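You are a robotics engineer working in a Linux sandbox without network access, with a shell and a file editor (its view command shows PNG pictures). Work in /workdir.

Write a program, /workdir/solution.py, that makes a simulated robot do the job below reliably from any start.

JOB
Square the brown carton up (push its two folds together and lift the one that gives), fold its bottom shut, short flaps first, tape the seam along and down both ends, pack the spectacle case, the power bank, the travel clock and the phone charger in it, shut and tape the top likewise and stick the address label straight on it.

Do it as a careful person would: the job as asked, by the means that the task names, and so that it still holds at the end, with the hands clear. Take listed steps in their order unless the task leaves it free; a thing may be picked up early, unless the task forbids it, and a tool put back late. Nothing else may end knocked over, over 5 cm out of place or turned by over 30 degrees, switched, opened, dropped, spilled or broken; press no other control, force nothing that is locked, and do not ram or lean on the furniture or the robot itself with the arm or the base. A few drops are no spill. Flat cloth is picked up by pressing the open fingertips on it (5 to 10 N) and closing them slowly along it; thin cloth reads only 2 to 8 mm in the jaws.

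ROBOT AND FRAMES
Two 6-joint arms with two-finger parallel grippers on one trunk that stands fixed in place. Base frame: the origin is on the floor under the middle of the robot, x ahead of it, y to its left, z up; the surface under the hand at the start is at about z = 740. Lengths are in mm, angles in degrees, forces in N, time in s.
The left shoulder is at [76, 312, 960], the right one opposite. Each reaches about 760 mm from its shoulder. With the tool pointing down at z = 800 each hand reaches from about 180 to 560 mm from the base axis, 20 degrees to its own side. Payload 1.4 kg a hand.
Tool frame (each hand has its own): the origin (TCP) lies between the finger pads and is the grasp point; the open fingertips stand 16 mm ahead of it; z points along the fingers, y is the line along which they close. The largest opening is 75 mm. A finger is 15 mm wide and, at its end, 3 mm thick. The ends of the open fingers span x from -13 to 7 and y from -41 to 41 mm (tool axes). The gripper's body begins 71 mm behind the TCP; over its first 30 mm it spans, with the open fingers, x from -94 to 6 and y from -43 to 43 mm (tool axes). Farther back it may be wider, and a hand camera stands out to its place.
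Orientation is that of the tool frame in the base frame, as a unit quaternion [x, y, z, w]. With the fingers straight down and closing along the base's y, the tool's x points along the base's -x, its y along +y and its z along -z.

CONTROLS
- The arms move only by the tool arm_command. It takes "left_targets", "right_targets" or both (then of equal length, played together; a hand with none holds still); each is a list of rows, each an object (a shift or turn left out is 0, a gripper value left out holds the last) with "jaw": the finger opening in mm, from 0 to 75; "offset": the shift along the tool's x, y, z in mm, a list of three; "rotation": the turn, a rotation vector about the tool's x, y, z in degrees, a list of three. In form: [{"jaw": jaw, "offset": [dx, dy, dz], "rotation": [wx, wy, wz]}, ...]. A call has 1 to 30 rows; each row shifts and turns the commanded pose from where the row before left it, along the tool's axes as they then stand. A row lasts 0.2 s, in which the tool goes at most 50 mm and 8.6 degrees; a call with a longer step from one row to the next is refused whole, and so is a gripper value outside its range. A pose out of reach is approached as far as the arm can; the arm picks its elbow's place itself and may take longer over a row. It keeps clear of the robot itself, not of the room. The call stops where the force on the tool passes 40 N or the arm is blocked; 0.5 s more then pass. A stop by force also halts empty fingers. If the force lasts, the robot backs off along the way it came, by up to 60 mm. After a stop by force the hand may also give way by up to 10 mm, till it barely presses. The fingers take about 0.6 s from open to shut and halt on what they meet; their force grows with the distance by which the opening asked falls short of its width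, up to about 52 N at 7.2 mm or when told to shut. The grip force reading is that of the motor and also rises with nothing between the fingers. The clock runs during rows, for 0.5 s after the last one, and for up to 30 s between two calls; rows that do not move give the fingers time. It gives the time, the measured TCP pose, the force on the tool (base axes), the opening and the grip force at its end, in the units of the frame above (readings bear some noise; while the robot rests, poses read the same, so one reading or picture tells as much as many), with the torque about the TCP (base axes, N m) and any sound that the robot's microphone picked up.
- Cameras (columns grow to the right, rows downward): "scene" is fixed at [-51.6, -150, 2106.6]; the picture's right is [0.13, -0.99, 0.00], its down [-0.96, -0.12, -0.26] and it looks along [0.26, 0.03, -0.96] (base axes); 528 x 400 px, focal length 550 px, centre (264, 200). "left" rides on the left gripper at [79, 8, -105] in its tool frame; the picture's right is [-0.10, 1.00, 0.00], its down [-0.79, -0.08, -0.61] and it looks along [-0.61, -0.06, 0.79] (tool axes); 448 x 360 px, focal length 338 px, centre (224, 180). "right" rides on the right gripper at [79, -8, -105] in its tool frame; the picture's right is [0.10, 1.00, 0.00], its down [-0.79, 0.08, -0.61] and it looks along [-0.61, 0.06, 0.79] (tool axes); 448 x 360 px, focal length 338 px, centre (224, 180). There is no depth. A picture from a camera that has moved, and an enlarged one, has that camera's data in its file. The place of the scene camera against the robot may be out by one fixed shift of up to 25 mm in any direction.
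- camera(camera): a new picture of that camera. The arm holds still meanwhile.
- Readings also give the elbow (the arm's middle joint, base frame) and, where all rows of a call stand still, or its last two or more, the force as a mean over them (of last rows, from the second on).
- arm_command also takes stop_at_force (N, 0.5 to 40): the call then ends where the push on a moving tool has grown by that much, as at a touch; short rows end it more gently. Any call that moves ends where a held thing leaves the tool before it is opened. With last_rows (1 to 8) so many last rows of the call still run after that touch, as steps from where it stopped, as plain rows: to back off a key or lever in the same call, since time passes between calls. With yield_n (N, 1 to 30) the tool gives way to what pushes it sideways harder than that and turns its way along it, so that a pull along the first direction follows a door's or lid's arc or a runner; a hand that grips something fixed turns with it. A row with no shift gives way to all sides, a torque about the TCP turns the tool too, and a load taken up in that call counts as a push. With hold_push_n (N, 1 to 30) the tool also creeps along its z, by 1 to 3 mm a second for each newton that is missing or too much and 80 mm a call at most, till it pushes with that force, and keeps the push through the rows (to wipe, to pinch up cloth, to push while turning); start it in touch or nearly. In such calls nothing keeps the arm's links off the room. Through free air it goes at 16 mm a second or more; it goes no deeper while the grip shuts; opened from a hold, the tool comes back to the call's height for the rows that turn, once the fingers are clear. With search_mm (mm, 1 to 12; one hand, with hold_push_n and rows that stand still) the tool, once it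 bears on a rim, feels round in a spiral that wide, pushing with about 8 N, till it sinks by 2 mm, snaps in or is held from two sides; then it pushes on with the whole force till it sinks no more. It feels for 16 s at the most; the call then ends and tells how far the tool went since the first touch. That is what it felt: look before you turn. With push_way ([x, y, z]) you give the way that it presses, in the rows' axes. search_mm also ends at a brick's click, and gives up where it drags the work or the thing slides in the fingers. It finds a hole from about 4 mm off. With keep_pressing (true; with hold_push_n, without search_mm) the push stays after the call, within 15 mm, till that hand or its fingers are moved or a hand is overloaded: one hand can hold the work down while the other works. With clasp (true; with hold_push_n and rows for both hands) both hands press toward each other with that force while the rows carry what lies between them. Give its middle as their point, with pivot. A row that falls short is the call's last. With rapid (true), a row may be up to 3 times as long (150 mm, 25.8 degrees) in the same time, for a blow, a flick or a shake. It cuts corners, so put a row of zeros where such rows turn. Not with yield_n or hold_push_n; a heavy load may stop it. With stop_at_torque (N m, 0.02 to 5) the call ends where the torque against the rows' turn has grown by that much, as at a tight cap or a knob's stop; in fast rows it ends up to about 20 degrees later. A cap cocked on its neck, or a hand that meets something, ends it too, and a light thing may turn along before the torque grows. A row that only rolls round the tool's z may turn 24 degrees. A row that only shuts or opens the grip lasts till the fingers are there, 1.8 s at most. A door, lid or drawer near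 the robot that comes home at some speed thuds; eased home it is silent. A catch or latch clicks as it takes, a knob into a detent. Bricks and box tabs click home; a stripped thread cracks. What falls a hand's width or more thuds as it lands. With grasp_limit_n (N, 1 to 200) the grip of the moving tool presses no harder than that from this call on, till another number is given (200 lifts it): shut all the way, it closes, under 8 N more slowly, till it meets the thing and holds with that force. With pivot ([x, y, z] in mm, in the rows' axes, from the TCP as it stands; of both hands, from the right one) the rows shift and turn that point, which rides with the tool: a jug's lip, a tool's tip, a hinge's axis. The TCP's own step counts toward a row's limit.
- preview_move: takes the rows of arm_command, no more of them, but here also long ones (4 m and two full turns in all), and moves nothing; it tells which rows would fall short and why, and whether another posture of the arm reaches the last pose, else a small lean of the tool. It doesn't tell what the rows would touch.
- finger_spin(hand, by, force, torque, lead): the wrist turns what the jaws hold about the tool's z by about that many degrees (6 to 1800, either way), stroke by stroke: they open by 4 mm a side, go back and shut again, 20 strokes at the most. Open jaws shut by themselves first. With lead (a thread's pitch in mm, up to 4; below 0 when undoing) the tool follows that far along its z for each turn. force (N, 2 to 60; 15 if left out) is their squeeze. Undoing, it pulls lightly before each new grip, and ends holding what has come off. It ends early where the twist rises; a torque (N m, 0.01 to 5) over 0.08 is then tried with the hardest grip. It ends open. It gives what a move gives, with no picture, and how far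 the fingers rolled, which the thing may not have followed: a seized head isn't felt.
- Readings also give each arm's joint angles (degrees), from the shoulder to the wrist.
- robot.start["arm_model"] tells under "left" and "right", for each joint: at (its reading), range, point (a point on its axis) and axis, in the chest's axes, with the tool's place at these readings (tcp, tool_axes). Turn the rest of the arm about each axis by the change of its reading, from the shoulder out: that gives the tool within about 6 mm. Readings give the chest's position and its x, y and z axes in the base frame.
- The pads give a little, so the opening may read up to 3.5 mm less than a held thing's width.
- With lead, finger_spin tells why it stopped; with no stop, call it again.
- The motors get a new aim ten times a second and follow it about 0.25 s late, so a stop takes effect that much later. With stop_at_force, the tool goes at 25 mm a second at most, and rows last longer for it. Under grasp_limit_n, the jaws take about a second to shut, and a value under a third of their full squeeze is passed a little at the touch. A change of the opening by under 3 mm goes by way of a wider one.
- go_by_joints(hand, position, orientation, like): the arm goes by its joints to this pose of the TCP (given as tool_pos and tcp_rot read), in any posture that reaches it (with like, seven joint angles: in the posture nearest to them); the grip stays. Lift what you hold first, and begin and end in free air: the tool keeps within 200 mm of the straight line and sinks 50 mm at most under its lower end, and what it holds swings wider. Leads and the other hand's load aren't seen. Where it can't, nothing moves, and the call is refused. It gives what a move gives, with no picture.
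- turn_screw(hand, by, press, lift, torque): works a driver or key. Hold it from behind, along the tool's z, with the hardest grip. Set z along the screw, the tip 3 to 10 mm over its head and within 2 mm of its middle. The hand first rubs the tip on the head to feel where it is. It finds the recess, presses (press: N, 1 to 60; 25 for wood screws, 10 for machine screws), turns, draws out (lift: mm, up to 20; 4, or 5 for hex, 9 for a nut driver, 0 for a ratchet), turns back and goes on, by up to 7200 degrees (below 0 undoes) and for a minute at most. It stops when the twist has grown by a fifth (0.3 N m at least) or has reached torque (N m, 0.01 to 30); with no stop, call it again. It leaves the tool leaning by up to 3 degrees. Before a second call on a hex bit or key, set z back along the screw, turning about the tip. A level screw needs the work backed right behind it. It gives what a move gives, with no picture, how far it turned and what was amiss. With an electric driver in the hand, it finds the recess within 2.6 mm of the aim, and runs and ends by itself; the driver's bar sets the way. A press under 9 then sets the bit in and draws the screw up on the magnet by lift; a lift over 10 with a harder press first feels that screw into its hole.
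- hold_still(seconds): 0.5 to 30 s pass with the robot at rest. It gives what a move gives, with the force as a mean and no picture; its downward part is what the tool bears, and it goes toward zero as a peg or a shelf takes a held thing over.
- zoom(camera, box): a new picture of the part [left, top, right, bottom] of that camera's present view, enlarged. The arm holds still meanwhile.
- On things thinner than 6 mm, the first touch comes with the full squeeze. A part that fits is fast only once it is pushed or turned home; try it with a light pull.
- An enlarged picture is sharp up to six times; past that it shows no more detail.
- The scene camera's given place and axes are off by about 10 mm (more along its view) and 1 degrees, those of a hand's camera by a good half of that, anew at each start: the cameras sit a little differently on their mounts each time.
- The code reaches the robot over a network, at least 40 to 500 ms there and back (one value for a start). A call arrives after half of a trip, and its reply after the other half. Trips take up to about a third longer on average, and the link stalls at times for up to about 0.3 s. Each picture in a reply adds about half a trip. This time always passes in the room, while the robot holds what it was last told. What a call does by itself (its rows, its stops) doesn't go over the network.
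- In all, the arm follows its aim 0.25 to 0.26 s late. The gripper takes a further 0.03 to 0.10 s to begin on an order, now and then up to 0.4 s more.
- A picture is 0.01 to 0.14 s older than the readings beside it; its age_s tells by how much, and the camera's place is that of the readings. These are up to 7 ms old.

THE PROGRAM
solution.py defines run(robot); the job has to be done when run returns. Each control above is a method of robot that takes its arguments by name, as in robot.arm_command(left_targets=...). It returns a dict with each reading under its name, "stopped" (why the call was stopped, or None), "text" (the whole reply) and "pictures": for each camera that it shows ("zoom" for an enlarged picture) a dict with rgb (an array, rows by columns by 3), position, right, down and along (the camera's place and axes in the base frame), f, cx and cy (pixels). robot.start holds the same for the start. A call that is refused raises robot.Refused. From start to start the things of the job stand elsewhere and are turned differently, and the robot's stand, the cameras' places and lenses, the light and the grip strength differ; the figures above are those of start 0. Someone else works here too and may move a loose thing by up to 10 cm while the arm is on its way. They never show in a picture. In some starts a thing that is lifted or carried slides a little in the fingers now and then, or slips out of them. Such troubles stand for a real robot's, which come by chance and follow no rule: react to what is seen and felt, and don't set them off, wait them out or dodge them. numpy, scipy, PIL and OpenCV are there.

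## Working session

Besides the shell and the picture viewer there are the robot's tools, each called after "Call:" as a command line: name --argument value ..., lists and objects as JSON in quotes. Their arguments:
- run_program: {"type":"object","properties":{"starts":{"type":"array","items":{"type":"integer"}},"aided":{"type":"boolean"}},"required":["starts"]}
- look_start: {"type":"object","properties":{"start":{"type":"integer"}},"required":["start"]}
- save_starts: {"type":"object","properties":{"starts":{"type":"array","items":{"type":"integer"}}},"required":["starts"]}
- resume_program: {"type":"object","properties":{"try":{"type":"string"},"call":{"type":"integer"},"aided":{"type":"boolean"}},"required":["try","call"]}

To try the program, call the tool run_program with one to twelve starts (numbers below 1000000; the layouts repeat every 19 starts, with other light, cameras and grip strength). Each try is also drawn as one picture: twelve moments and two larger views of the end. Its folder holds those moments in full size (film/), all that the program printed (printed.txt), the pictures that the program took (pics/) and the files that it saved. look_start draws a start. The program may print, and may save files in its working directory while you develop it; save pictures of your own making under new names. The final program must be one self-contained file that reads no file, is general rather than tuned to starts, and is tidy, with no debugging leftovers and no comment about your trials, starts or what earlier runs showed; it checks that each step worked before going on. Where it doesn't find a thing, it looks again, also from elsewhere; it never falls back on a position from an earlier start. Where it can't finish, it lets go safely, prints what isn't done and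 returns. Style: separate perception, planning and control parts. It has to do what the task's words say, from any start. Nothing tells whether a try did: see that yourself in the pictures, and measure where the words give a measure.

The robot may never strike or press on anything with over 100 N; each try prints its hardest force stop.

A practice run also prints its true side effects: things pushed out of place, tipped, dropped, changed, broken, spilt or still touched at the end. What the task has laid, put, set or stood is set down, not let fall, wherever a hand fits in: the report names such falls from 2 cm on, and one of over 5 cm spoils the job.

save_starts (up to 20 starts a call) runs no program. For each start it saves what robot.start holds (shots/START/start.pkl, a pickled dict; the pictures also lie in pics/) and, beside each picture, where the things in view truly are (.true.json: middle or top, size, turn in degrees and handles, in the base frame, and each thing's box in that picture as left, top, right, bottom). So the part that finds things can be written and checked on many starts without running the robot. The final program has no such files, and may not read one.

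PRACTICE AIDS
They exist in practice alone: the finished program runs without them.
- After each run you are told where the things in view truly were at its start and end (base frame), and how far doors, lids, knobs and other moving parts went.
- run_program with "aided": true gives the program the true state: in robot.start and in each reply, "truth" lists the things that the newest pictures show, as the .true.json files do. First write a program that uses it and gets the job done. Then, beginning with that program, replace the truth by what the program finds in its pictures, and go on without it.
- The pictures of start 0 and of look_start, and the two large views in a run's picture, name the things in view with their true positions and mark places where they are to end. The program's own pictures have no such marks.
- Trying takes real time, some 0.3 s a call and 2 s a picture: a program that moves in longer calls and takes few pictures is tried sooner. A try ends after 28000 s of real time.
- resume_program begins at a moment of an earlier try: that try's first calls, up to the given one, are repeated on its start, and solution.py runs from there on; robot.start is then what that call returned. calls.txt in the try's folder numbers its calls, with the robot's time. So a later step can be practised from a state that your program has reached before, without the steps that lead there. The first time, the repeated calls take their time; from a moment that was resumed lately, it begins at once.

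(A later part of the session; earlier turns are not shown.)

```bash
cd /workdir && cat src/55_movements.py
```

```text
UP = vec(0, 0, 1)


def tip_aim(frame, point, attitude, jaw=None, force=(0, 0, 0)):
    """An aim with the fingertips at a point. The point, the attitude and the force are given in a frame."""
    return Aim(frame @ shift(*point) @ attitude @ shift(*-TIP), jaw, along(frame, *force))


def shortfall(value, wanted):
    """A cost for a clearance in mm that is less than wanted."""
    return max(wanted - value, 0) ** 2 / 12


def item_grip(item, quarters, tilt=0.0, roll=0.0, offset=0.0):
    """The tool's pose in an item's frame for a grip across it, with the fingertips just clear of the table."""
    return rz(90 * quarters) @ shift(offset, 0, 19.5 + item.size[2] / 10 + 0.45 * abs(roll)) @ rx(roll) @ ry(tilt) @ DOWN


class Squaring:
    """The left fingertips stop the flat carton's left fold while the right ones lift the other and carry it over."""

    FOLD = (LENGTH + WIDTH) / 2

    def __init__(self, carton, x, left_tilt, left_late_tilt, left_lean, right_tilt, right_lean):
        self.frame = on_table(carton.x, carton.y, carton.yaw) @ shift(x)
        self.left_tilts, self.left_lean = (left_tilt, left_late_tilt), left_lean
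        self.right_attitude = rx(right_tilt) @ ry(right_lean) @ DOWN
        self.left_fold = self.FOLD

    def left(self, out=0.0, up=0.0, force=(0, 0, 0), angle=0.0):
        late = np.interp(angle, (35, 60), (0, 1))
        attitude = rx(-np.interp(late, (0, 1), self.left_tilts)) @ ry(self.left_lean) @ DOWN
        return tip_aim(self.frame, (0, self.left_fold + out, up + 2 * late), attitude, 0, force)

    def right(self, out=0.0, up=0.0, force=(0, 0, 0), angle=0.0):
        point = (0, self.left_fold - LENGTH - WIDTH * cos(angle) - out, WIDTH * sin(angle) + up)
        return tip_aim(self.frame, point, self.right_attitude, 0, force)

    @staticmethod
    def diagonal(angle):
        """The way from the right fold to the left one."""
        return unit(vec(0, LENGTH + WIDTH * cos(angle), -WIDTH * sin(angle)))


class Tumble:
    """Both hands clasp the carton's end walls, turn it a quarter over, away from the robot, and set it down."""

    JAW, CLASP = 62.0, 6.0

    def __init__(self, before, after, turning_x, first, sweep, left_tilt, right_tilt, rise):
        self.before, self.after, self.turning_x = before, after, turning_x
        self.first, self.sweep, self.rise = first, sweep, rise
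        self.tilts = {1: left_tilt, -1: right_tilt}
        self.corners = place(inv(shift(*before.pose[:3, 3]) @ rz(before.yaw)), np.vstack(before.solids()))

    def height(self, angle):
        """The height of the carton's middle when it is turned that far and just touches the table."""
        return -place(ry(angle), self.corners)[:, 2].min()

    def aim(self, side, station, out=0.0, up=0.0, clasp=0.0):
        x, y, yaw, angle, lift = station
        frame = on_table(x, y, yaw) @ shift(z=self.height(angle) + lift + up)
        point = place(ry(angle), (-self.rise, side * (LENGTH / 2 + CARD + 2 + out), 0))
        attitude = ry(self.first + min(angle, self.sweep)) @ rx(-side * self.tilts[side]) @ rz(-90) @ DOWN
        return tip_aim(frame, point, attitude, self.JAW, (0, -side * clasp, 0.08 * clasp))

    def stations(self):
        """Place, angle turned and height over the table, from the clasp to the setting down."""
        a, b = self.before, self.after
        turning = [(self.turning_x, b.y, b.yaw, angle, 22) for angle in np.linspace(8, self.sweep, 6)]
        return [(a.x, a.y, a.yaw, 0, 0), (a.x, a.y, a.yaw, 0, 28), *turning,
                (b.x, b.y, b.yaw, self.sweep, 16), (b.x, b.y, b.yaw, self.sweep, 0), (b.x, b.y, b.yaw, 90, -3)]

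    def approach(self, side):
        return [self.aim(side, self.stations()[0], *away) for away in ((45, 35), (22, 0), (0, 0))]

    def carry(self, side):
        return [self.aim(side, station, clasp=self.CLASP) for station in self.stations()]

    def leave(self, side):
        return [self.aim(side, self.stations()[-1], *away) for away in ((0, 2), (22, 5), (45, 30))]


class Folding:
    """Each hand's shut fingers fold one of two opposite flaps in, so that their pushes cancel."""

    REACH = 54.0        # from the crease to the fingertips
    FLAPS, STAGES, RESTING = {}, (), 0.0

    def __init__(self, carton, **settings):
        self.carton, self.settings = carton, settings

    def stance(self, side, angle):
        """The fingertips' shift along the crease and the tool's attitude, in the carton's axes."""
        raise NotImplementedError

    def aim(self, side, angle, force=0.0, off=0.0):
        flap = inv(self.carton.pose) @ self.carton.flap(self.FLAPS[side], angle)
        aside, attitude = self.stance(side, angle)
        return tip_aim(self.carton.pose, place(flap, (4 + off, 0, self.REACH)) + aside, attitude, 0, along(flap, -force))

    def approach(self, side):
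        return self.aim(side, self.STAGES[0][0], off=10).moved(35 * UP)

    def outline(self, side):
        return [self.approach(side)] + [self.aim(side, *stage) for stage in self.STAGES]

    def leave(self, side):
        back = [self.aim(side, angle) for angle, _ in self.STAGES[-2::-1] if angle > self.RESTING - 45]
        return back + [back[-1].moved(35 * UP)]

    def outcome(self):
        return replace(self.carton, flaps=tuple(self.RESTING if which in self.FLAPS.values() else angle
                                                for which, angle in enumerate(self.carton.flaps)))

    def penalty(self):
        """A cost for coming close to the flaps that stay as they are."""
        others = [box for which, box in enumerate(self.carton.flap_boxes()) if which not in self.FLAPS.values()]
        cost = 0.0
        for side in self.FLAPS:
            spheres = hand_spheres(side, 0)[6:]
            centres = np.array([place(self.aim(side, angle).pose, spheres[:, :3]) for angle, _ in self.STAGES[::-3]])
            cost += shortfall(min((box.distance(centres) - spheres[:, 3]).min() for box in others), 6)
        return cost


class ShortFolding(Folding):
    FLAPS, RESTING = {1: LEFT, -1: RIGHT}, 88.0
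    STAGES = ((-25, 0), (0, 0), (25, 1.5), (50, 3), (75, 4), (100, 4), (120, 4), (138, 4), (154, 4))    # angle, force
    SETTINGS = dict(x=(-25, 12), left_lean=(-5, 8), right_lean=(-5, 8), left_tilt=(10, 5), right_tilt=(8, 5))

    def stance(self, side, angle):
        hand = 'left' if side > 0 else 'right'
        tilt = np.interp(angle, (0, 100, 154), (35, 26, self.settings[hand + '_tilt']))
        return (self.settings['x'], 0, 0), rx(-side * tilt) @ ry(self.settings[hand + '_lean']) @ DOWN


class LongFolding(Folding):
    FLAPS, RESTING = {1: NEAR, -1: FAR}, 52.0
    STAGES = ((-20, 0), (0, 0), (10, 3), (30, 6), (50, 7), (70, 7), (90, 8), (100, 12))
    SETTINGS = dict(y=(0, 30), apart=(8, 6), left_tilt=(42, 8), right_tilt=(32, 8), left_lean=(-25, 8),
                    right_lean=(-12, 5))

    def stance(self, side, angle):
        hand = 'left' if side > 0 else 'right'
        lean = self.settings[hand + '_lean'] + (side < 0) * np.interp(angle, (0, 40), (0, 12))
        return ((0, self.settings['y'] + side * self.settings['apart'], 0),
                ry(lean) @ rx(-side * self.settings[hand + '_tilt']) @ rz(-90) @ DOWN)


def holding_down(carton, tilt):
    """The left hand's way down onto the half shut long flaps, near the left end of the seam."""
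    return [tip_aim(carton.top, (0, 85, height), rx(-tilt) @ rz(-90) @ DOWN, jaw, -force * UP)
            for height, jaw, force in ((85, 72, 0), (38, 72, 0), (22, 60, 7), (8, 44, 13), (1, 36, 18))]


def gun_grip(tilt, turned=0.0):
    """The tool's pose in the gun's frame for a grip on the handle, just behind the roll."""
    return shift(-195, 30.8, Gun.MIDDLE - 7) @ rz(2.2 + turned) @ ry(tilt) @ DOWN


class Taping:
    """The roller's way up the right wall, along the seam and down the left wall, by its distance from the middle."""

    GRIP = gun_grip(-4, 180)
    UPRIGHT = ry(90) @ rx(180)          # the gun with its roller down and the roll to the right
    EDGE = LENGTH / 2 + CARD
    BEND = Gun.ROLLER_RADIUS * np.pi / 2
    END = EDGE + BEND + 58
    HELD = 25.0                         # the strip keeps the flaps shut once it has come this far

    def __init__(self, carton, grip):
        self.frame, self.grip = carton.top, grip

    def slope(self, distance):
        return 90 * np.sign(distance) * np.clip((abs(distance) - self.EDGE) / self.BEND, 0, 1)

    def forward(self, distance):
        return along(self.frame @ rx(-self.slope(distance)), y=1)

    def steps(self, start, end):
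        """Long steps along the top and short ones round the edges and on the walls."""
        half = np.r_[0:self.EDGE - 10:25, self.EDGE - 6:self.EDGE + self.BEND:6, self.END - 56:self.END + 1:8]
        return [distance for distance in np.r_[-half[:0:-1], half] if start + 1 < distance < end + 1]

    def aim(self, distance, off=0.0, pull=0.0, lean=None):
        edge, bend = self.EDGE, self.BEND
        surface = (self.frame @ shift(0, np.clip(distance, -edge, edge), -max(abs(distance) - edge - bend, 0))
                   @ rx(-self.slope(distance)))
        if lean is None:
            lean = np.interp(distance, (-edge - bend, -edge + 20, self.HELD, edge - 6, edge + bend), (-24, -15, -15, 70, 75))
        press = np.interp(abs(distance), (edge - 15, edge, edge + bend, edge + bend + 15), (5.5, 4, 2.5, 4)) * (off == 0)
        roller = place(inv(self.frame) @ surface, (0, 0, Gun.ROLLER_RADIUS + off))
        gun = self.frame @ shift(*roller) @ rx(-lean) @ self.UPRIGHT @ shift(z=-Gun.MIDDLE)
        return Aim(gun @ self.grip, None, along(surface, 0, pull, -press), tuple(place(inv(self.grip), Gun.MIDDLE * UP)))

    def parting(self):
        """Draws the gun off the left wall till the tape parts."""
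        return [self.aim(self.END, off, lean=lean) for off, lean in ((20, 66), (60, 46), (100, 26), (125, 12))]


@dataclass
class Slot:
    """An item's place in the carton, and about how the hand has to lean and grip to fit in with it."""
    place: tuple
    tilt: float = 0.0
    offset: float = 0.0


class Packing:
    """The right hand's way into the open carton with an item."""

    FLOOR = 2 * CARD
    SLOTS = {'spectacle case': Slot((34, 0, 0)), 'power bank': Slot((-34, 22, 0), -3, -12),
             'travel clock': Slot((-34, -58, 0), 20, 6), 'phone charger': Slot((-34, 14, 23), -3)}

    def __init__(self, carton, item, tilt, roll, offset):
        x, y, z = self.SLOTS[item.name].place
        self.grip = item_grip(item, 0, tilt, 0, offset)
        self.pose = on_table(carton.x, carton.y, carton.yaw) @ shift(x, y, z + self.FLOOR) @ rz(90)
        self.held = self.pose @ shift(z=item.size[1] / 2 * sin(abs(roll))) @ rx(-np.sign(x) * roll)
        self.depth = LONG_WALL + FLAP - z

    def way_in(self):
        return [Aim(self.held @ self.grip, at=(0, 0, 0)).moved(up * UP) for up in (self.depth + 22, 70, 14, 0)]


class Labelling:
    """The left hand takes the label by its free edge and lays it, drooping end first, beside the seam."""

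    SETTINGS = dict(pitch=(27, 3), skew=(0, 12), roll=(0, 6), y=(0, 15))

    def __init__(self, feeder, carton, flip, pitch, skew, roll, y):
        self.edge = feeder.pose @ shift(-Feeder.LABEL[0] / 2, 0, Feeder.LABEL[2])
        self.target = carton.top @ shift(-28, y) @ rz(-90)
        self.attitude, self.roll = ry(pitch) @ rz(skew) @ ry(90) @ rz(90 * flip), roll

    def to_feeder(self):
        return [Aim(self.edge @ shift(x, 0, z) @ self.attitude @ rz(self.roll), 40) for x, z in ((-55, 22), (-1, 7))]

    def from_feeder(self):
        return [Aim(self.edge @ shift(x, 0, z) @ self.attitude @ rz(self.roll)) for x, z in ((-22, 13), (-75, 25), (-95, 95))]

    def load(self):
        drooping = [(reach, y, -0.7 * reach) for reach in (25, 55, 85) for y in (-22, 22)]
        return Load(np.column_stack([place(inv(self.attitude), drooping), np.full(len(drooping), 16)]))

    def laying(self):
        return [Aim(self.target @ shift(x, 0, z) @ self.attitude)
                for x, z in ((-39, 110), (-39, 78), (-55, 51), (-65, 34), (-67, 21))]

    def leaving(self):
        return [Aim(self.target @ shift(x, 0, z) @ self.attitude) for x, z in ((-85, 20), (-105, 24), (-115, 55))]

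    def pressing(self, x, y, tilt, lean):
        """The right fingertips' way down onto a point of the label."""
        attitude = rz(90) @ rx(tilt) @ ry(lean) @ DOWN
        return [tip_aim(self.target, (x, y, up), attitude, 0, -force * UP) for up, force in ((30, 0), (2, 0), (0, 9))]
```

```bash
cd /workdir && cat src/60_control.py src/65_handling.py
```

```text
# ======================================================================================================
# CONTROL
# ======================================================================================================

ROW_TIME, ROW_SHIFT, ROW_TURN, ROWS_PER_CALL = 0.2, 48.0, 8.3, 30
FAST, BRISK, SLOW, CREEP = 220.0, 100.0, 40.0, 20.0     # mm a second


class Slipped(Setback):
    """A held thing has left the fingers."""


class Hand(Arm):
    """An arm under control. Its joints are soft, so a force is exerted by commanding beyond the true pose."""

    def __init__(self, name, side):
        super().__init__(name, side)
        self.aim = None
        self.goal = np.zeros(6)         # the joint angles of the aim
        self.command = np.zeros(6)      # the joint angles last asked of the motors
        self.lag = np.zeros(6)          # the part of the command that overcomes friction
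        self.trim = np.zeros(6)         # the part that takes out a remaining error
        self.jaw = OPEN
        self.in_step = False            # whether the robot's commanded pose is known exactly

    def start_afresh(self):
        self.effort = np.zeros(6)
        self.aim, self.goal, self.command = Aim(self.pose), self.joints, self.read
        self.lag, self.trim = np.zeros(6), np.zeros(6)

    def command_for(self, aim):
        """Takes up the next aim and returns the joint angles to ask for."""
        goal = self.solve(aim.pose)
        self.lag = np.clip(self.lag + 2 * (goal - self.goal), -FRICTION, FRICTION)
        self.trim = self.trim * np.exp(-np.abs(goal - self.goal).max() / 15)
        self.aim, self.goal = aim, goal
        self.effort = self.effort_for(goal, aim.force, aim.at)
        self.effort[0] += 0.3 * self.lag[0]     # the first joint bears no weight, so its drag takes up its play
        read = goal - self.offsets - sag(self.side, goal, self.effort)
        return np.clip(read + self.effort / STIFFNESS + self.lag + self.trim, JOINT_RANGE[0] + 1, JOINT_RANGE[1] - 1)

    def correct(self, joints=slice(None)):
        """Changes the trim so that the next command takes out what the joints fall short of their goal."""
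        error = np.zeros(6)
        error[joints] = (self.goal - self.joints)[joints]
        wrong = np.abs(error) > 0.12
        lag = np.where(wrong, np.sign(error) * FRICTION, self.lag)
        self.trim = np.clip(self.trim + wrong * error - 0.25 * (lag - self.lag), -3, 3)
        self.lag = lag

    def error(self):
        """From where the working point is meant to be to where it is."""
        return place(self.pose, self.aim.at) - place(self.aim.pose, self.aim.at)

    def felt(self):
        """The force that the working point exerts, from how far the joints lag their command."""
        bearing = self.effort_for(self.joints, (0, 0, 0), self.aim.at) / STIFFNESS
        lagging = (self.command - self.read - self.lag - bearing) / FRICTION
        model = self.levers(self.joints, self.aim.at) / (STIFFNESS * FRICTION)[:, None]
        return np.linalg.lstsq(model, lagging, rcond=None)[0]

    def here(self):
        """An aim at the pose that the tool has got to, with no force."""
        return Aim(self.pose, at=self.aim.at)


class Driver:
    """Turns aims into the robot's rows and keeps the hands up to date with its replies."""

    def __init__(self, robot):
        self.robot = robot
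        self.hands = self.left, self.right = Hand('left', 1), Hand('right', -1)
        self.sounds = []
        self._take(robot.start)
        for hand in self.hands:
            hand.start_afresh()
            hand.mount = hand.mount_in(robot.start['pictures'][hand.name])

    def _take(self, reply):
        for hand in self.hands:
            hand.read = np.delete(np.array(reply[f'{hand.name}_joint angles'], float), 2)
            hand.width = reply[f'{hand.name}_width']
        for line in reply['text'].splitlines():
            if line.startswith('heard:'):
                self.sounds += line[len('heard:'):].replace(',', ' ').split()

    def view(self, hand):
        picture = self.robot.camera(camera=hand.name)['pictures'][hand.name]
        return View(picture, hand, self.hands[hand is self.left])

    def wait(self, seconds):
        self._take(self.robot.hold_still(seconds=seconds))

    def get_in_step(self, hand):
        """Makes the robot's commanded pose known again, with the hand in free air."""
        pose = link_frames(hand.side, hand.command)[-1]
        try:
            reply = self.robot.go_by_joints(hand=hand.name, position=pose[:3, 3].tolist(),
                                            orientation=Rotation.from_matrix(pose[:3, :3]).as_quat().tolist(),
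                                            like=np.insert(hand.command, 2, 0).tolist())
        except self.robot.Refused:
            return
        self._take(reply)
        hand.in_step = not reply['stopped']

    def _rows(self, tracks):
        """For each row of the call, each hand's command and the row that leads to it."""
        commands = {hand: hand.command for hand in tracks}
        for aims in zip(*tracks.values()):
            ends = {hand: hand.command_for(aim) for hand, aim in zip(tracks, aims)}
            for count in range(1, 100):
                ways = {hand: np.linspace(commands[hand], ends[hand], count + 1) for hand in tracks}
                poses = {hand: link_frames(hand.side, ways[hand])[-1] for hand in tracks}
                steps = {hand: inv(poses[hand][:-1]) @ poses[hand][1:] for hand in tracks}
                if all(norm(step[:3, 3]) < ROW_SHIFT and norm(spin_of(step)) < ROW_TURN
                       for own in steps.values() for step in own):
                    break
            for number in range(count):
                rows = {}
                for hand, aim in zip(tracks, aims):
                    step = steps[hand][number]
                    row = {'offset': step[:3, 3].tolist(), 'rotation': spin_of(step).tolist()}
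                    if aim.jaw is not None and aim.jaw != hand.jaw:
                        row['jaw'] = hand.jaw = float(aim.jaw)
                    rows[hand] = ways[hand][number + 1], row
                yield rows
            commands = ends

    def play(self, tracks, rest=0):
        """Runs lists of aims, one aim a row, for one hand or both."""
        rows = list(self._rows({hand: aims + aims[-1:] * rest for hand, aims in tracks.items()}))
        for first in range(0, len(rows), ROWS_PER_CALL):
            batch = rows[first:first + ROWS_PER_CALL]
            reply = self.robot.arm_command(**{f'{hand.name}_targets': [row[hand][1] for row in batch]
                                              for hand in tracks})
            self._take(reply)
            if reply['stopped'] or 'out of reach' in reply['text']:
                for hand in tracks:
                    hand.start_afresh()
                    hand.in_step, hand.jaw = False, None
                raise Setback(reply['stopped'] or 'an arm fell short of its way')
            for hand in tracks:
                hand.command = batch[-1][hand][0]

    def move(self, paths, speed=SLOW, rest=0):
        """Goes straight from aim to aim. Each hand is given one aim or a list; both go in step."""
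        paths = {hand: aims if isinstance(aims, list) else [aims] for hand, aims in paths.items()}
        tracks = {hand: [hand.aim] for hand in paths}
        for aims in zip(*paths.values()):
            legs = [(tracks[hand][-1], aim) for hand, aim in zip(paths, aims)]
            length = max(max(norm(place(a.pose, b.at) - place(b.pose, b.at)), 2.5 * apart(a.pose, b.pose)[1],
                             3 * norm(vec(*a.force) - b.force)) for a, b in legs)
            count = int(length / (speed * ROW_TIME)) + 1
            for hand, (a, b) in zip(paths, legs):
                tracks[hand] += [a.towards(b, (number + 1) / count) for number in range(count)]
        self.play({hand: track[1:] for hand, track in tracks.items()}, rest)

    def swing(self, routes, jaw=None, speed=FAST, rest=0):
        """Goes by the joints through lists of postures."""
        tracks = {hand: [] for hand in routes}
        starts = {hand: hand.goal for hand in routes}
        for goals in zip(*routes.values()):
            length = 0.0
            for hand, goal in zip(routes, goals):
                poses = hand.tool(np.linspace(starts[hand], goal, 9))
                length = max(length, 8 * np.max([apart(a, b) for a, b in zip(poses, poses[1:])] * vec(1, 5.8)))
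            count = int(length / (speed * ROW_TIME)) + 1
            for hand, goal in zip(routes, goals):
                tracks[hand] += [Aim(pose, jaw) for pose in hand.tool(np.linspace(starts[hand], goal, count + 1)[1:])]
                starts[hand] = goal
        self.play(tracks, rest)

    def settle(self, *hands, tolerance=1.2):
        """In free air, corrects the hands till their working points are where they are meant to be."""
        for _ in range(3):
            astray = [hand for hand in hands if norm(hand.error()) > tolerance]
            if not astray:
                return
            for hand in astray:
                hand.correct()
            self.play({hand: [hand.aim] for hand in astray})

    def grip(self, hand, opening):
        """Opens or shuts the fingers and returns the opening that they reach."""
        hand.jaw, hand.aim = float(opening), replace(hand.aim, jaw=None)
        self._take(self.robot.arm_command(**{f'{hand.name}_targets': [{'jaw': hand.jaw}]}))
        return hand.width


class Worker:
    """Joins perception, planning and the driver into the acts that the steps of the job are made of."""

    HOVER = 70.0

    def __init__(self, robot):
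        self.rng = np.random.default_rng(0)
        self.driver = Driver(robot)
        self.hands = self.left, self.right = self.driver.hands
        self.planner = Planner(self.hands, self.rng)
        self.table = self.carton = self.leaflet = None
        self.items, self.gun, self.feeder = goods(), Gun(), Feeder()

    def note(self, thing):
        """Tells the planner where a thing or the carton now is."""
        if isinstance(thing, Carton):
            self.carton = thing
        self.planner.obstacles[thing.name] = thing.boxes()

    def both(self, aims_for):
        return {hand: aims_for(hand.side) for hand in self.hands}

    def travel(self, goals, jaw=None, ignore=(), speed=FAST, rest=0):
        """Takes one hand or both through free air to postures or aims."""
        goals = {hand: hand.solve(goal.pose) if isinstance(goal, Aim) else goal for hand, goal in goals.items()}
        widest = max([hand.width for hand in goals] + [jaw or 0])
        for hand in goals:
            if not hand.in_step and self.planner.gap(hand, hand.joints) > 15:
                self.driver.get_in_step(hand)
            if jaw is not None and jaw < widest - 5 and self.planner.room_gap(hand, goals[hand], widest) < 15:
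                self.driver.play({one: [replace(one.aim, jaw=jaw)] for one in goals}, rest=1)
                widest = jaw
        if len(goals) == 2 and self.planner.free_together(goals, widest):
            self.driver.swing({hand: [goal] for hand, goal in goals.items()}, jaw, speed, rest)
            return
        for hand in sorted(goals, key=lambda hand: -self.planner.arm_gap(hand, goals[hand])):
            self.driver.swing({hand: self.planner.route(hand, goals[hand], widest, ignore)}, jaw, speed, rest)

    def stand_aside(self, *hands):
        """Takes hands up and out to their own sides."""
        self.travel({hand: Aim(shift(270, 380 * hand.side, 1020) @ ry(-15) @ DOWN) for hand in hands})

    def look(self, sights):
        """Takes a picture with each hand named, given (points to see, eye point) for it."""
        border = np.mean([eye[1] for _, eye in sights.values()]) if len(sights) == 2 else None
        self.travel({hand: self.planner.look_posture(hand, targets, vec(*eye), border)
                     for hand, (targets, eye) in sights.items()}, OPEN, rest=2)
        return [self.driver.view(hand) for hand in sights]

    def sweep_table(self, scatter=0.0):
        views = []
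        for x, *ys in ((300, 260, -150), (580, 230, -100), (580, 0, -330), (520, 100, -560), (330, 40, -500)):
            views += self.look({hand: (vec(x, y, TABLE), vec(140 + 0.35 * x, 0.7 * y + 90 * hand.side, 1140)
                                       + scatter * self.rng.normal(size=3)) for hand, y in zip(self.hands, ys)})
        return views

    def spot(self, thing, views, near=None):
        """Looks for a thing in some views and notes it if it is there."""
        others = [other for other in (self.feeder, *self.items) if other is not thing and other.pose is not None]
        behind = [self.leaflet.corners()] * ('red' not in thing.colours)
        if 'white' in thing.colours:
            behind += [box.corners() for other in others for box in other.boxes()]
        pose, quality = find_thing(thing, views, behind, lambda spot: self.table.may_hold(spot) and (
            near is None or norm(spot - thing.solids()[0].mean(axis=0)[:2]) < near))
        dbg('spot', thing.name, round(quality, 2), vs_truth(thing, pose))
        if quality < 0.45:
            keep('miss', (thing, views, behind))
            return False
        thing.pose = pose
        self.note(thing)
        return True

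    def seek(self, things):
        """Looks over the whole table for things, again from elsewhere for those that it misses."""
        for scatter in (0, 40, 70):
            views = self.sweep_table(scatter)
            things = [thing for thing in things if not self.spot(thing, views)]
            if not things:
                return
        raise Setback('not found: ' + ', '.join(thing.name for thing in things))

    def inspect(self, hand, thing):
        """Has a close look at a thing, and looks round for it if it is no longer there."""
        middle = np.vstack(thing.solids()).mean(axis=0)
        towards = unit(vec(60, 300 * hand.side, middle[2]) - middle)
        for height, scatter in ((290, 0), (400, 0), (380, 70), (380, 70)):
            targets = np.vstack(thing.solids())[::5] + scatter * self.rng.normal(size=3) * (1, 1, 0)
            if self.spot(thing, self.look({hand: (targets, middle + 80 * towards + height * UP)}), near=200):
                return
        self.seek([thing])

    def see_carton(self, expected, loose=(), hands=None):
        """Finds the carton about where it is expected, from further places if it matches badly."""
        self.note(expected)
        frame, views = on_table(expected.x, expected.y, expected.yaw), []
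        corners = np.vstack([box.corners() for box in expected.boxes()])
        for scatter in (0, 50, 70):
            sights = {hand: (corners[hand.side * (corners[:, 1] - expected.y) > -150],
                             place(frame, (-170, 220 * hand.side, 390)) + scatter * self.rng.normal(size=3))
                      for hand in hands or self.hands}
            views += self.look(sights)
            found, quality = find_carton(expected, views, loose)
            dbg('carton', round(quality, 2), carton_vs_truth(found))
            keep('carton', (expected, views, loose, found))
            if quality > 0.7:
                self.note(found)
                return views
        raise Setback('the carton is not as it should be')

    def hover(self, hand, thing, grip):
        """Brings the open hand over its grip on a thing; tells whether a last look finds the thing still there."""
        planned = thing.pose
        self.travel({hand: Aim(planned @ grip).moved(self.HOVER * UP)}, OPEN, rest=2)
        if not self.spot(thing, [self.driver.view(hand)], near=130):
            return False
        turned = heading(inv(planned) @ thing.pose)
        thing.pose = thing.pose @ rz(wrap(turned, thing.symmetry) - turned)
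        distance, angle = apart(planned @ grip, thing.pose @ grip)
        return distance < 15 and angle < 12

    def grasp(self, hand, thing, grip):
        """From over the grip, goes down and shuts the fingers on a thing."""
        aim = Aim(thing.pose @ grip, thing.jaw, at=(0, 0, 0))
        self.driver.move({hand: aim.moved(38 * UP)}, BRISK)
        self.driver.settle(hand, tolerance=2)
        self.driver.move({hand: aim})
        landed = hand.error()[2] > 9
        if not landed:
            self.driver.settle(hand, tolerance=2)
        dbg('grasp', hand.error())
        if landed or abs(self.driver.grip(hand, 0) + 1.5 - thing.width) > 4.5:
            self.let_go(hand, thing.jaw)
            raise Setback(f'the {thing.name} was not gripped')

    def let_go(self, hand, jaw):
        hand.load = Load()
        self.driver.move({hand: hand.here()})
        self.driver.grip(hand, jaw)
        self.driver.move({hand: hand.aim.moved(self.HOVER * UP)}, BRISK)

    def lift(self, hand, thing, grip):
        self.planner.obstacles.pop(thing.name, None)
        hand.load = thing.load(grip)
        self.driver.move({hand: hand.aim.moved(self.HOVER * UP)}, BRISK)

    def set_down(self, hand, thing, grip, pose):
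        """Carries a held thing to a pose on the table and lets go of it there."""
        aim = Aim(pose @ grip, at=(0, 0, 0))
        self.travel({hand: aim.moved(self.HOVER * UP)}, speed=1.5 * BRISK)
        self.driver.move({hand: aim.moved(18 * UP)}, BRISK)
        self.driver.move({hand: aim.moved(-6 * UP)}, 1.5 * CREEP)
        self.let_go(hand, thing.jaw)
        thing.pose = pose
        self.note(thing)

    def crowding(self, thing, pose, zones=(), room=35):
        """A cost for laying a thing at a pose: over the table's edge, in a zone to keep free or close to others."""
        corners = np.vstack([box.corners()[::2] for box in thing.boxes(pose)])
        points = (corners[:, None] + corners).reshape(-1, 3) / 2 + 10 * UP
        others = [box for other in (self.feeder, self.gun, self.carton, *self.items) if other is not thing
                  for box in self.planner.obstacles.get(other.name, ())] + [self.leaflet]
        return (shortfall(self.table.room(corners), 8) + shortfall(min(box.distance(points).min() for box in others), room)
                + sum(shortfall(zone.distance(points).min(), 12) for zone in zones))

    def best_side(self, hand, item, pose, grip):
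        """Of the grips that are alike by an item's symmetry, the easiest with the item at a pose, and its cost."""
        grips = [rz(angle) @ grip for angle in range(0, 360, item.symmetry)]
        costs = [self.planner.strain({hand: [Aim(pose @ one, item.jaw).moved(up * UP) for up in (0, self.HOVER)]},
                                     (item.name,), ('table',), alone=True)
                 if abs(hand.solve(pose @ one)[5]) < 140 else np.inf for one in grips]
        return grips[np.argmin(costs)], min(costs)

    def plan_shift(self, hand, item, starts, penalty):
        """The grip and the pose for moving an item to about one of some places (x, y, yaw)."""
        plans = []
        for quarters, (x, y, yaw) in product(range(0, 4, item.symmetry // 90), starts):
            def paths(x, y, yaw, tilt, roll):
                grip = item_grip(item, quarters, tilt, roll)
                return {hand: [Aim(pose @ grip, item.jaw).moved(up * UP) for up in (0, self.HOVER)
                               for pose in (item.pose, on_table(x, y, yaw - 90 * quarters))]}

            if abs(hand.solve(item.pose @ item_grip(item, quarters))[5]) < 120 - 30 * (item.symmetry == 90):
                settings = dict(x=(x, 30), y=(y, 30), yaw=(yaw, 40), tilt=(0, 18), roll=(0, 6))
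                chosen, cost = self.planner.best(
                    paths, settings, lambda x, y, yaw, **_: penalty(on_table(x, y, yaw)),
                    ignore=(item.name,), touching=('table',), alone=True)
                plans.append((item_grip(item, quarters, chosen['tilt'], chosen['roll']),
                              on_table(chosen['x'], chosen['y'], chosen['yaw'] - 90 * quarters), cost))
        dbg('shift plan', item.name, np.array([plan[2] for plan in plans]))
        return min(plans, key=lambda plan: plan[2])[:2]

    def move_item(self, hand, item, spots, penalty):
        """Moves an item to near that one of some spots at which a penalty is least."""
        starts = sorted([(*spot, yaw) for spot in spots for yaw in (0, -45, -90, 45)],
                        key=lambda start: penalty(on_table(*start)))[:2]
        self.set_down(hand, item, *self.pick_up(hand, item, lambda: self.plan_shift(hand, item, starts, penalty)))

    def pick_up(self, hand, item, plan):
        """Lifts an item by the grip that `plan` gives first; plans anew if the item is found to have moved."""
        for _ in range(4):
            grip, *further = plan()
            if self.hover(hand, item, grip):
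                self.grasp(hand, item, grip)
                self.lift(hand, item, grip)
                return (grip, *further)
            self.inspect(hand, item)
        raise Setback(f'the {item.name} does not stay where it is seen')
```

```bash
cd /workdir && cat src/70_job.py
```

```text
# ======================================================================================================
# THE JOB
# ======================================================================================================

class Job(Worker):
    """The steps of the job."""

    def __init__(self, robot):
        super().__init__(robot)
        self.station = None         # where the carton stands while it is worked on
        self.gun_home = None
        self.views = []             # the pictures taken for the calibration

    def calibrate(self):
        """Learns the arms' and the cameras' errors from pictures of the leaflet, and where that stands."""
        obstacles = self.planner.obstacles
        obstacles['unseen things'] = [Box(shift(600, 0, TABLE), vec(600, 1500, 100))]
        obstacles['leaflet'] = [Box(shift(830, -250, TABLE), vec(300, 350, 300))]
        obstacles['unseen back'] = [Box(shift(740, 0, 1000), vec(100, 1500, 900))]
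        calibration, views, target = Calibration(self.hands), [], vec(600, -230, TABLE + 130)
        for _ in range(3):
            tours = [self.planner.varied_look_postures(hand, target, 11) for hand in self.hands]
            for postures in zip(*tours):
                self.travel(dict(zip(self.hands, postures)), OPEN, rest=2)
                views += [self.driver.view(hand) for hand in self.hands]
            matches = matched_features(views)
            miss = calibration.fit(views, matches)
            self.leaflet = find_leaflet(feature_points(views, matches, 0.8), 3, self.rng)
            dbg('cal', len(matches[0]), '%.2f' % miss, self.leaflet.pose[:3, 3], self.leaflet.half, self.leaflet.pose[:3, 2] * 10, T('carton leaflet'))
            if self.leaflet and len(matches[0]) > 1500 and miss < 0.8:
                obstacles['leaflet'] = [self.leaflet]
                obstacles['unseen back'] = [Box(shift(self.leaflet.pose[0, 3] + 210, 0, 1000), vec(100, 1500, 900))]
                keep('cal', views)
                self.views = views
                return
            target = self.leaflet.pose[:3, 3] if self.leaflet else target + (0, 200, 0)
        raise Setback('the cameras could not be calibrated')

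    def leaflet_foot(self, y):
        """The x at which the leaflet meets the table."""
        normal, middle = self.leaflet.pose[:3, 2], self.leaflet.pose[:3, 3]
        return middle[0] - normal[1:] @ (vec(y, TABLE) - middle[1:]) / normal[0]

    def survey(self):
        """Finds the table's edges and all the things."""
        views = self.sweep_table()
        Calibration(self.hands).fit(self.views + views, matched_features(self.views + views))
        keep('cal2', self.views); self.views = []
        for hand in self.hands:
            hand.table_tint = table_tint([view for view in views if view.arm is hand])
        self.table = TableTop(views, self.leaflet.pose[0, 3] + 20)
        keep('survey', (views, self.leaflet))
        dbg('table', self.table.outline.min(0), self.table.outline.max(0))
        missing = [thing for thing in (self.feeder, self.gun, *self.items) if not self.spot(thing, views)]
        if missing:
            self.seek(missing)
        self.gun_home = self.gun.pose
        middle = self.leaflet.pose[1, 3]
        rough, _ = find_carton(Carton(self.leaflet_foot(middle) - 170, middle), views, roam=120)
        self.note(rough)
        self.lay_out()

    def lay_out(self):
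        """Chooses the carton's station, in reach of both arms between the table's edge and the leaflet."""
        right_end = self.table.outline[:, 0, 1].min()
        self.planner.obstacles['unseen things'] = [Box(shift(700, right_end - 215, TABLE), vec(700, 200, 200))]
        y = -140.0
        x = next(x for x in range(405, 600, 5) if self.table.room([(x - WIDTH / 2, y)]) > 22)
        self.station = min(x, self.leaflet_foot(y) - WIDTH / 2 - 25), y
        dbg('station', self.station)

    def make_room(self):
        """Moves aside the items that lie where the hands and the carton will need to be."""
        fold = on_table(self.carton.x, self.carton.y, self.carton.yaw) @ shift(y=Squaring.FOLD)
        zones = [Box(fold @ shift(30, -100), vec(80, 210, 200)), Box(fold @ shift(0, -100), vec(135, 140, 200)),
                 Box(on_table(*self.station) @ shift(-20, -100), vec(125, 270, 200))]
        for item in sorted(self.items, key=lambda item: -item.pose[1, 3]):
            if min(zone.distance(item.solids()[0]).min() for zone in zones) < 0:
                self.stand_aside(self.right)
                self.move_item(self.left, item, product(range(240, 560, 30), range(40, 400, 30)),
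                               lambda pose: self.crowding(item, pose, zones) + norm(pose[:2, 3] - (340, 200)) / 200)

    def plan_squaring(self):
        def paths(**settings):
            way = Squaring(self.carton, **settings)
            return {self.left: [way.left(12, 40), way.left(12, 2), way.left(0, 2, (0, -18, -2)), way.left(angle=60),
                                way.left(angle=95)],
                    self.right: [way.right(20, 40), way.right(20, 2), way.right(0, 8, (0, 18, 0)), way.right(angle=60),
                                 way.right(angle=95)]}

        settings = dict(x=(0, 20), left_tilt=(35, 8), left_late_tilt=(53, 4), left_lean=(-5, 15), right_tilt=(35, 5),
                        right_lean=(-8, 12))
        chosen, cost = self.planner.best(paths, settings, ignore=('carton',), touching=('table',))
        dbg('squaring', chosen, cost)
        return Squaring(self.carton, **chosen)

    def square_up(self):
        """Pushes the folds together, lifts the right one and carries it well past square, as the card springs back."""
        left, right, move = self.left, self.right, self.driver.move
        self.see_carton(self.carton)
        way = self.plan_squaring()

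        def tips():
            return place(inv(way.frame), [left.tip, right.tip])

        self.travel({left: way.left(12, 45), right: way.right(16, 45)}, 0)
        move({left: way.left(12, 12), right: way.right(16, 12)}, BRISK)
        move({left: way.left(12, -2, (0, 0, -3)), right: way.right(16, -2, (0, 0, -3))}, CREEP, rest=1)
        (_, stop, left_level), (_, _, right_level) = tips()
        dbg('levels', tips().ravel())
        move({right: way.right(14, right_level + 7)}, CREEP)
        self.driver.settle(right, tolerance=0.8)
        move({right: way.right(6, right_level + 7)}, CREEP)
        self.driver.settle(right, tolerance=0.8)
        way.left_fold = stop
        move({right: way.right(-3, right_level + 7, (0, 2, 0))}, CREEP)
        at_left, at_right = tips()
        dbg('contact', tips().ravel())
        out = stop - at_right[1] - 2 * way.FOLD

        def both(angle, force):
            push = force * way.diagonal(angle)
            return {left: way.left(0, left_level, -push - 2 * UP, angle),
                    right: way.right(out, right_level + np.interp(angle, (0, 90), (7, -2)), push, angle)}

        for angle, force in ((0, 18), (10, 18), (12, 6), (25, 3), (40, 2), (60, 2), (75, 2), (90, 2)):
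            move(both(angle, force), rest=2 * (force > 10))
            dbg(angle, force, tips().ravel(), tr())
            if np.abs(right.error() @ way.frame[:3, :3])[1] > 45:
                move({hand: hand.here() for hand in self.hands}, BRISK)
                move({hand: hand.aim.moved((0, 20 * hand.side, 50)) for hand in self.hands})
                raise Setback('the fingers slid off the fold')

        def over(angle, force):
            return way.right(out, right_level - 2, force * unit(vec(0, cos(angle), -sin(angle) - 2 * (angle > 136))), angle)

        move({right: over(95, 4)})
        move({left: [left.here(), left.here().moved(along(way.frame, 0, 25, 50))]})
        move({left: left.aim.moved(along(way.frame, -30, 130, 80))}, BRISK)
        move({right: [over(angle, 4 - (angle > 136)) for angle in (105, 115, 125, 135, 141, 146)]})
        dbg('over', tips().ravel(), tr())
        self.driver.wait(6)
        move({right: [over(angle, 0) for angle in (135, 125, 105, 85)]})
        move({right: right.aim.moved(along(way.frame, 0, -50, 40))})
        x, y, _ = place(way.frame, (0, way.left_fold - LENGTH / 2 - 10, 0))
        self.see_carton(replace(self.carton, x=x, y=y, corner=87.0), loose=(10,))
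        if self.carton.corner < 78:
            raise Setback('the carton sprang back')

    def tumble(self, **outcome):
        """Turns the carton a quarter over and sets it down at its station."""
        x, y = self.station
        after = replace(self.carton, x=x, y=y, yaw=0.0, flaps=(0, 0, 0, 0), **outcome)
        turning_x = min(x, self.leaflet_foot(y) - 118)

        def paths(**settings):
            way = Tumble(self.carton, after, turning_x, **settings)
            return self.both(lambda side: way.approach(side)[:1] + way.carry(side)[::2] + way.leave(side)[2:])

        settings = dict(first=(-50, 12), sweep=(90, 12), left_tilt=(55, 8), right_tilt=(55, 6), rise=(0, 8))
        chosen, cost = self.planner.best(paths, settings, ignore=('carton',))
        dbg('tumble', chosen, cost)
        way = Tumble(self.carton, after, turning_x, **chosen)
        self.travel(self.both(lambda side: way.approach(side)[0]), way.JAW)
        self.driver.move(self.both(lambda side: way.approach(side)[1:] + way.carry(side)[:2]))
        span = norm(self.left.tip - self.right.tip)
        dbg('span', span, self.left.error(), self.right.error(), tr())
        self.driver.move(self.both(lambda side: way.carry(side)[2:-2]), 70)
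        dbg('turned', norm(self.left.tip - self.right.tip), self.left.error(), self.right.error(), tr())
        self.driver.move(self.both(lambda side: way.carry(side)[-2:]), CREEP)
        dbg('down', norm(self.left.tip - self.right.tip), self.left.error(), self.right.error(), tr())
        self.driver.move(self.both(way.leave))
        self.see_carton(after, loose=(5,))

    def shift_gun(self, pose_for, settings, paths_for=lambda pose: []):
        """Lifts the gun a little and lays it down at the best of the poses that some settings give."""
        def paths(tilt, **others):
            pose = pose_for(**others)
            return {self.right: [Aim(at @ gun_grip(tilt), Gun.JAW) for at in (self.gun.pose, pose)] + paths_for(pose)}

        def plan():
            chosen, cost = self.planner.best(
                paths, dict(tilt=(0, 15), **settings), lambda tilt, **others: self.gun_crowding(pose_for(**others)),
                ignore=(self.gun.name,), touching=('table',), alone=True)
            dbg('gun shift', chosen, cost)
            return gun_grip(chosen.pop('tilt')), pose_for(**chosen)

        self.set_down(self.right, self.gun, *self.pick_up(self.right, self.gun, plan))

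    def gun_crowding(self, pose):
        centres, radii = place(pose, Gun.SPHERES[:, :3]), Gun.SPHERES[:, 3]
        others = [self.leaflet, *self.planner.obstacles['unseen things'], Box(on_table(*self.station), vec(130, 250, 200))]
        return (shortfall(self.table.room([place(pose, Gun.MASS_CENTRE)]), 40)
                + shortfall(min((box.distance(centres) - radii).min() for box in others), 25))

    def ready_gun(self):
        """Turns the gun on the table, if need be, so that the wrist can take it the way round that taping needs."""
        def taking(pose):
            return [Aim(pose @ Taping.GRIP, Gun.JAW).moved(up * UP) for up in (0, self.HOVER)]

        def pose_for(x, y, turned):
            return shift(x, y) @ self.gun.pose @ shift(*Gun.ROLL) @ rz(turned) @ shift(*-vec(*Gun.ROLL))

        if self.planner.strain({self.right: taking(self.gun.pose)}, (self.gun.name,), ('table',), alone=True) > 1:
            self.shift_gun(pose_for, dict(x=(0, 60), y=(0, 60), turned=(20, 30)), lambda pose: taking(pose @ rz(-3)))

    def return_gun(self):
        """Lays the gun back as it was found."""
        distance, angle = apart(self.gun.pose @ shift(*Gun.MASS_CENTRE), self.gun_home @ shift(*Gun.MASS_CENTRE))
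        if distance > 20 or angle > 10:
            self.shift_gun(lambda: self.gun_home, {})

    def fold(self, folding):
        """Folds two opposite flaps in, far and long enough for their creases to take a set."""
        chosen, cost = self.planner.best(lambda **settings: self.both(folding(self.carton, **settings).outline),
                                         folding.SETTINGS, lambda **settings: folding(self.carton, **settings).penalty(),
                                         ignore=('carton',))
        dbg('fold', chosen, cost)
        way = folding(self.carton, **chosen)
        self.travel(self.both(way.approach), 0)
        for stage in way.STAGES:
            self.driver.move(self.both(lambda side: way.aim(side, *stage)))
            dbg(stage, self.left.error(), self.right.error(), tr())
        self.driver.wait(8)
        self.driver.move(self.both(way.leave))
        dbg('left', tr())
        self.see_carton(way.outcome(), loose=(3, 15, 15))

    def hold_shut(self):
        """Presses both long flaps down with the left fingers, one on each side of the seam."""
        chosen, cost = self.planner.best(lambda **settings: {self.left: holding_down(self.carton, **settings)},
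                                         dict(tilt=(42, 5)), ignore=('carton',), alone=True)
        dbg('hold', chosen, cost)
        first, *further = holding_down(self.carton, **chosen)
        self.travel({self.left: first}, first.jaw)
        for aim in further:
            self.driver.move({self.left: aim})
            dbg('hold', self.left.error(), tr())
        self.see_carton(replace(self.carton, flaps=(90,) * 4), hands=[self.right])

    def roll(self, way, start, end):
        """Rolls the gun along part of its way in short steps, pulling the harder the more it lags."""
        pull = 0.0
        for distance in way.steps(start, end):
            self.driver.move({self.right: way.aim(distance, pull=pull)})
            lag = -self.right.error() @ way.forward(distance)
            pull = np.clip(pull + 0.06 * lag, 0, 3)
            dbg('roll', distance, place(inv(way.frame), place(self.right.pose, self.right.aim.at)), lag, pull, self.right.felt(), self.driver.sounds, tr()); self.driver.sounds = []

    def tape(self):
        """Lays one strip up the right wall, along the seam and down the left wall."""
        left, right, move = self.left, self.right, self.driver.move
        grip, = self.pick_up(right, self.gun, lambda: (Taping.GRIP,))
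        way = Taping(self.carton, grip)
        self.travel({right: way.aim(-way.END, off=70)}, speed=1.5 * BRISK, rest=2)
        keep('gun', (self.driver.view(left), right.pose @ inv(grip), self.carton))
        move({right: [way.aim(-way.END, off=15), way.aim(-way.END)]}, rest=2)
        self.roll(way, -way.END, way.HELD)
        keep('gun', (self.driver.view(left), right.pose @ inv(grip), self.carton))
        move({left: [left.here(), left.here().moved((0, 25, 35))]})
        self.stand_aside(left)
        self.roll(way, way.HELD, way.EDGE - 6)
        pinning = self.plan_pinning(way)
        self.travel({left: pinning.moved(35 * UP)}, 0)
        move({left: [pinning.moved(2 * UP), pinning.pressing(-14 * UP)]})
        self.roll(way, way.EDGE - 6, way.END)
        move({right: way.aim(way.END, off=8)})
        move({left: [left.here(), pinning.moved(35 * UP)]})
        self.stand_aside(left)
        move({right: way.parting()})
        dbg('parted', self.driver.sounds, tr())
        self.set_down(right, self.gun, grip, self.gun.pose)
        self.see_carton(self.carton)

    def plan_pinning(self, way):
        """Where the left fingertips, reaching over the right arm, keep the carton from sliding."""
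        passing = self.right.solve(np.array([way.aim(distance).pose for distance in (way.EDGE - 6, way.EDGE + 20, way.END)]))

        def aim(x, y, yaw, pitch, roll):
            return tip_aim(self.carton.top, (x, y, 0), rz(yaw) @ ry(pitch) @ rz(roll) @ DOWN, 0)

        def penalty(**settings):
            joints = self.left.solve(aim(**settings).pose)
            leaning = joints + self.left.effort_for(joints, -14 * UP, TIP) / STIFFNESS
            return shortfall(min(self.planner.arm_gap(self.left, own, 0, passing).min() for own in (joints, leaning)), 15)

        chosen, cost = self.planner.best(
            lambda **settings: {self.left: [aim(**settings).moved(35 * UP), aim(**settings).pressing(-14 * UP)]},
            dict(x=(-50, 10), y=(30, 35), yaw=(-50, 25), pitch=(-30, 12), roll=(45, 50)), penalty,
            touching=('carton',), alone=True)
        dbg('pinning', chosen, cost)
        return aim(**chosen)

    def pack(self, item):
        """Sets an item down in its place in the carton. The left hand fetches it if the right one cannot reach it."""
        slot = Packing.SLOTS[item.name]

        def packing():
            chosen, cost = self.planner.best(
                lambda **settings: {self.right: Packing(self.carton, item, **settings).way_in()},
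                dict(tilt=(slot.tilt, 10), roll=(6, 4), offset=(slot.offset, item.size[0] / 8)),
                ignore=(item.name,), touching=('table', *Packing.SLOTS), alone=True)
            dbg('packing', item.name, chosen, cost)
            return Packing(self.carton, item, **chosen)

        way = packing()
        if self.best_side(self.right, item, item.pose, way.grip)[1] > 3:
            def penalty(pose):
                return self.crowding(item, pose, room=25) + self.best_side(self.right, item, pose, way.grip)[1]

            self.stand_aside(self.right)
            self.move_item(self.left, item, product(range(240, 480, 30), range(10, 170, 30)), penalty)
        self.stand_aside(self.left)
        self.pick_up(self.right, item, lambda: self.best_side(self.right, item, item.pose, way.grip))
        entry, *further, last = way.way_in()
        self.travel({self.right: entry}, speed=1.5 * BRISK)
        self.driver.settle(self.right, tolerance=2)
        self.driver.move({self.right: further}, 1.5 * SLOW)
        self.driver.settle(self.right, tolerance=2)
        self.driver.move({self.right: last.moved(-5 * UP)}, CREEP)
        dbg('placed', self.right.error(), tr(item.name, 'brown carton'))
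        self.right.load = Load()
        self.driver.grip(self.right, item.size[1] + 9)
        self.driver.move({self.right: [*further[::-1], entry]}, 1.5 * SLOW)
        dbg('out', tr(item.name, 'brown carton'))
        item.pose = way.pose
        self.note(item)
        self.see_carton(self.carton)

    def stick_label(self):
        """The left hand lays the label on the top; the right one pins its far end and then presses it on."""
        left, right, move = self.left, self.right, self.driver.move
        self.inspect(left, self.feeder)
        plans = []
        for flip in (-1, 1):
            def paths(**settings):
                way = Labelling(self.feeder, self.carton, flip, **settings)
                return {left: way.to_feeder() + way.from_feeder() + way.laying() + way.leaving()}

            chosen, cost = self.planner.best(paths, Labelling.SETTINGS, ignore=(self.feeder.name, 'carton'), alone=True)
            dbg('label', flip, chosen, cost)
            plans.append((Labelling(self.feeder, self.carton, flip, **chosen), cost))
        way, _ = min(plans, key=lambda plan: plan[1])
        self.stand_aside(right)
        first, *further = way.to_feeder()
        self.travel({left: first}, first.jaw)
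        move({left: further})
        self.driver.settle(left)
        self.driver.grip(left, 0)
        move({left: way.from_feeder()})
        left.load = way.load()
        dbg('taken', tr('address label'))
        first, *further = way.laying()
        self.travel({left: first}, speed=BRISK)
        self.driver.settle(left)
        move({left: further}, CREEP)
        left.load = Load()
        dbg('laid', left.error(), tr('address label', 'brown carton'))
        chosen, cost = self.planner.best(lambda **settings: {right: way.pressing(38, 0, **settings)},
                                         dict(tilt=(25, 10), lean=(-10, 15)), touching=('carton',))
        dbg('press', chosen, cost)
        over, *down = way.pressing(38, 0, **chosen)
        self.travel({right: over}, 0)
        move({right: down})
        self.driver.grip(left, 10)
        move({left: way.leaving()}, CREEP)
        dbg('left', left.error(), tr('address label', 'brown carton'))
        self.stand_aside(left)
        move({right: [down[0], over]})
        for x in (0, -38):
            over, *down = way.pressing(x, 0, **chosen)
            move({right: [over, *down]}, rest=2)
            move({right: [down[0], over]})
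        dbg('pressed', tr('address label', 'brown carton'))
        self.see_carton(self.carton)

    def steps(self):
        def shutting(end):
            return [(f'folding the short {end} flaps', lambda: self.fold(ShortFolding)),
                    (f'folding the long {end} flaps', lambda: self.fold(LongFolding)),
                    (f'holding the {end} shut', self.hold_shut), (f'taping the {end}', self.tape)]

        return [('calibrating', self.calibrate), ('finding the things', self.survey), ('making room', self.make_room),
                ('squaring the carton up', self.square_up), ('standing it up', lambda: self.tumble(lying=False)),
                ('laying the tape gun ready', self.ready_gun), *shutting('bottom'),
                ('laying the carton down', lambda: self.tumble(lying=True, other_end_shut=True)),
                ('standing it on its bottom', lambda: self.tumble(lying=False)),
                *[(f'packing the {item.name}', lambda item=item: self.pack(item)) for item in self.items],
                *shutting('top'), ('sticking the label on', self.stick_label), ('laying the tape gun back', self.return_gun)]


def run(robot):
    job = Job(robot)
    for name, step in job.steps():
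        step()
```

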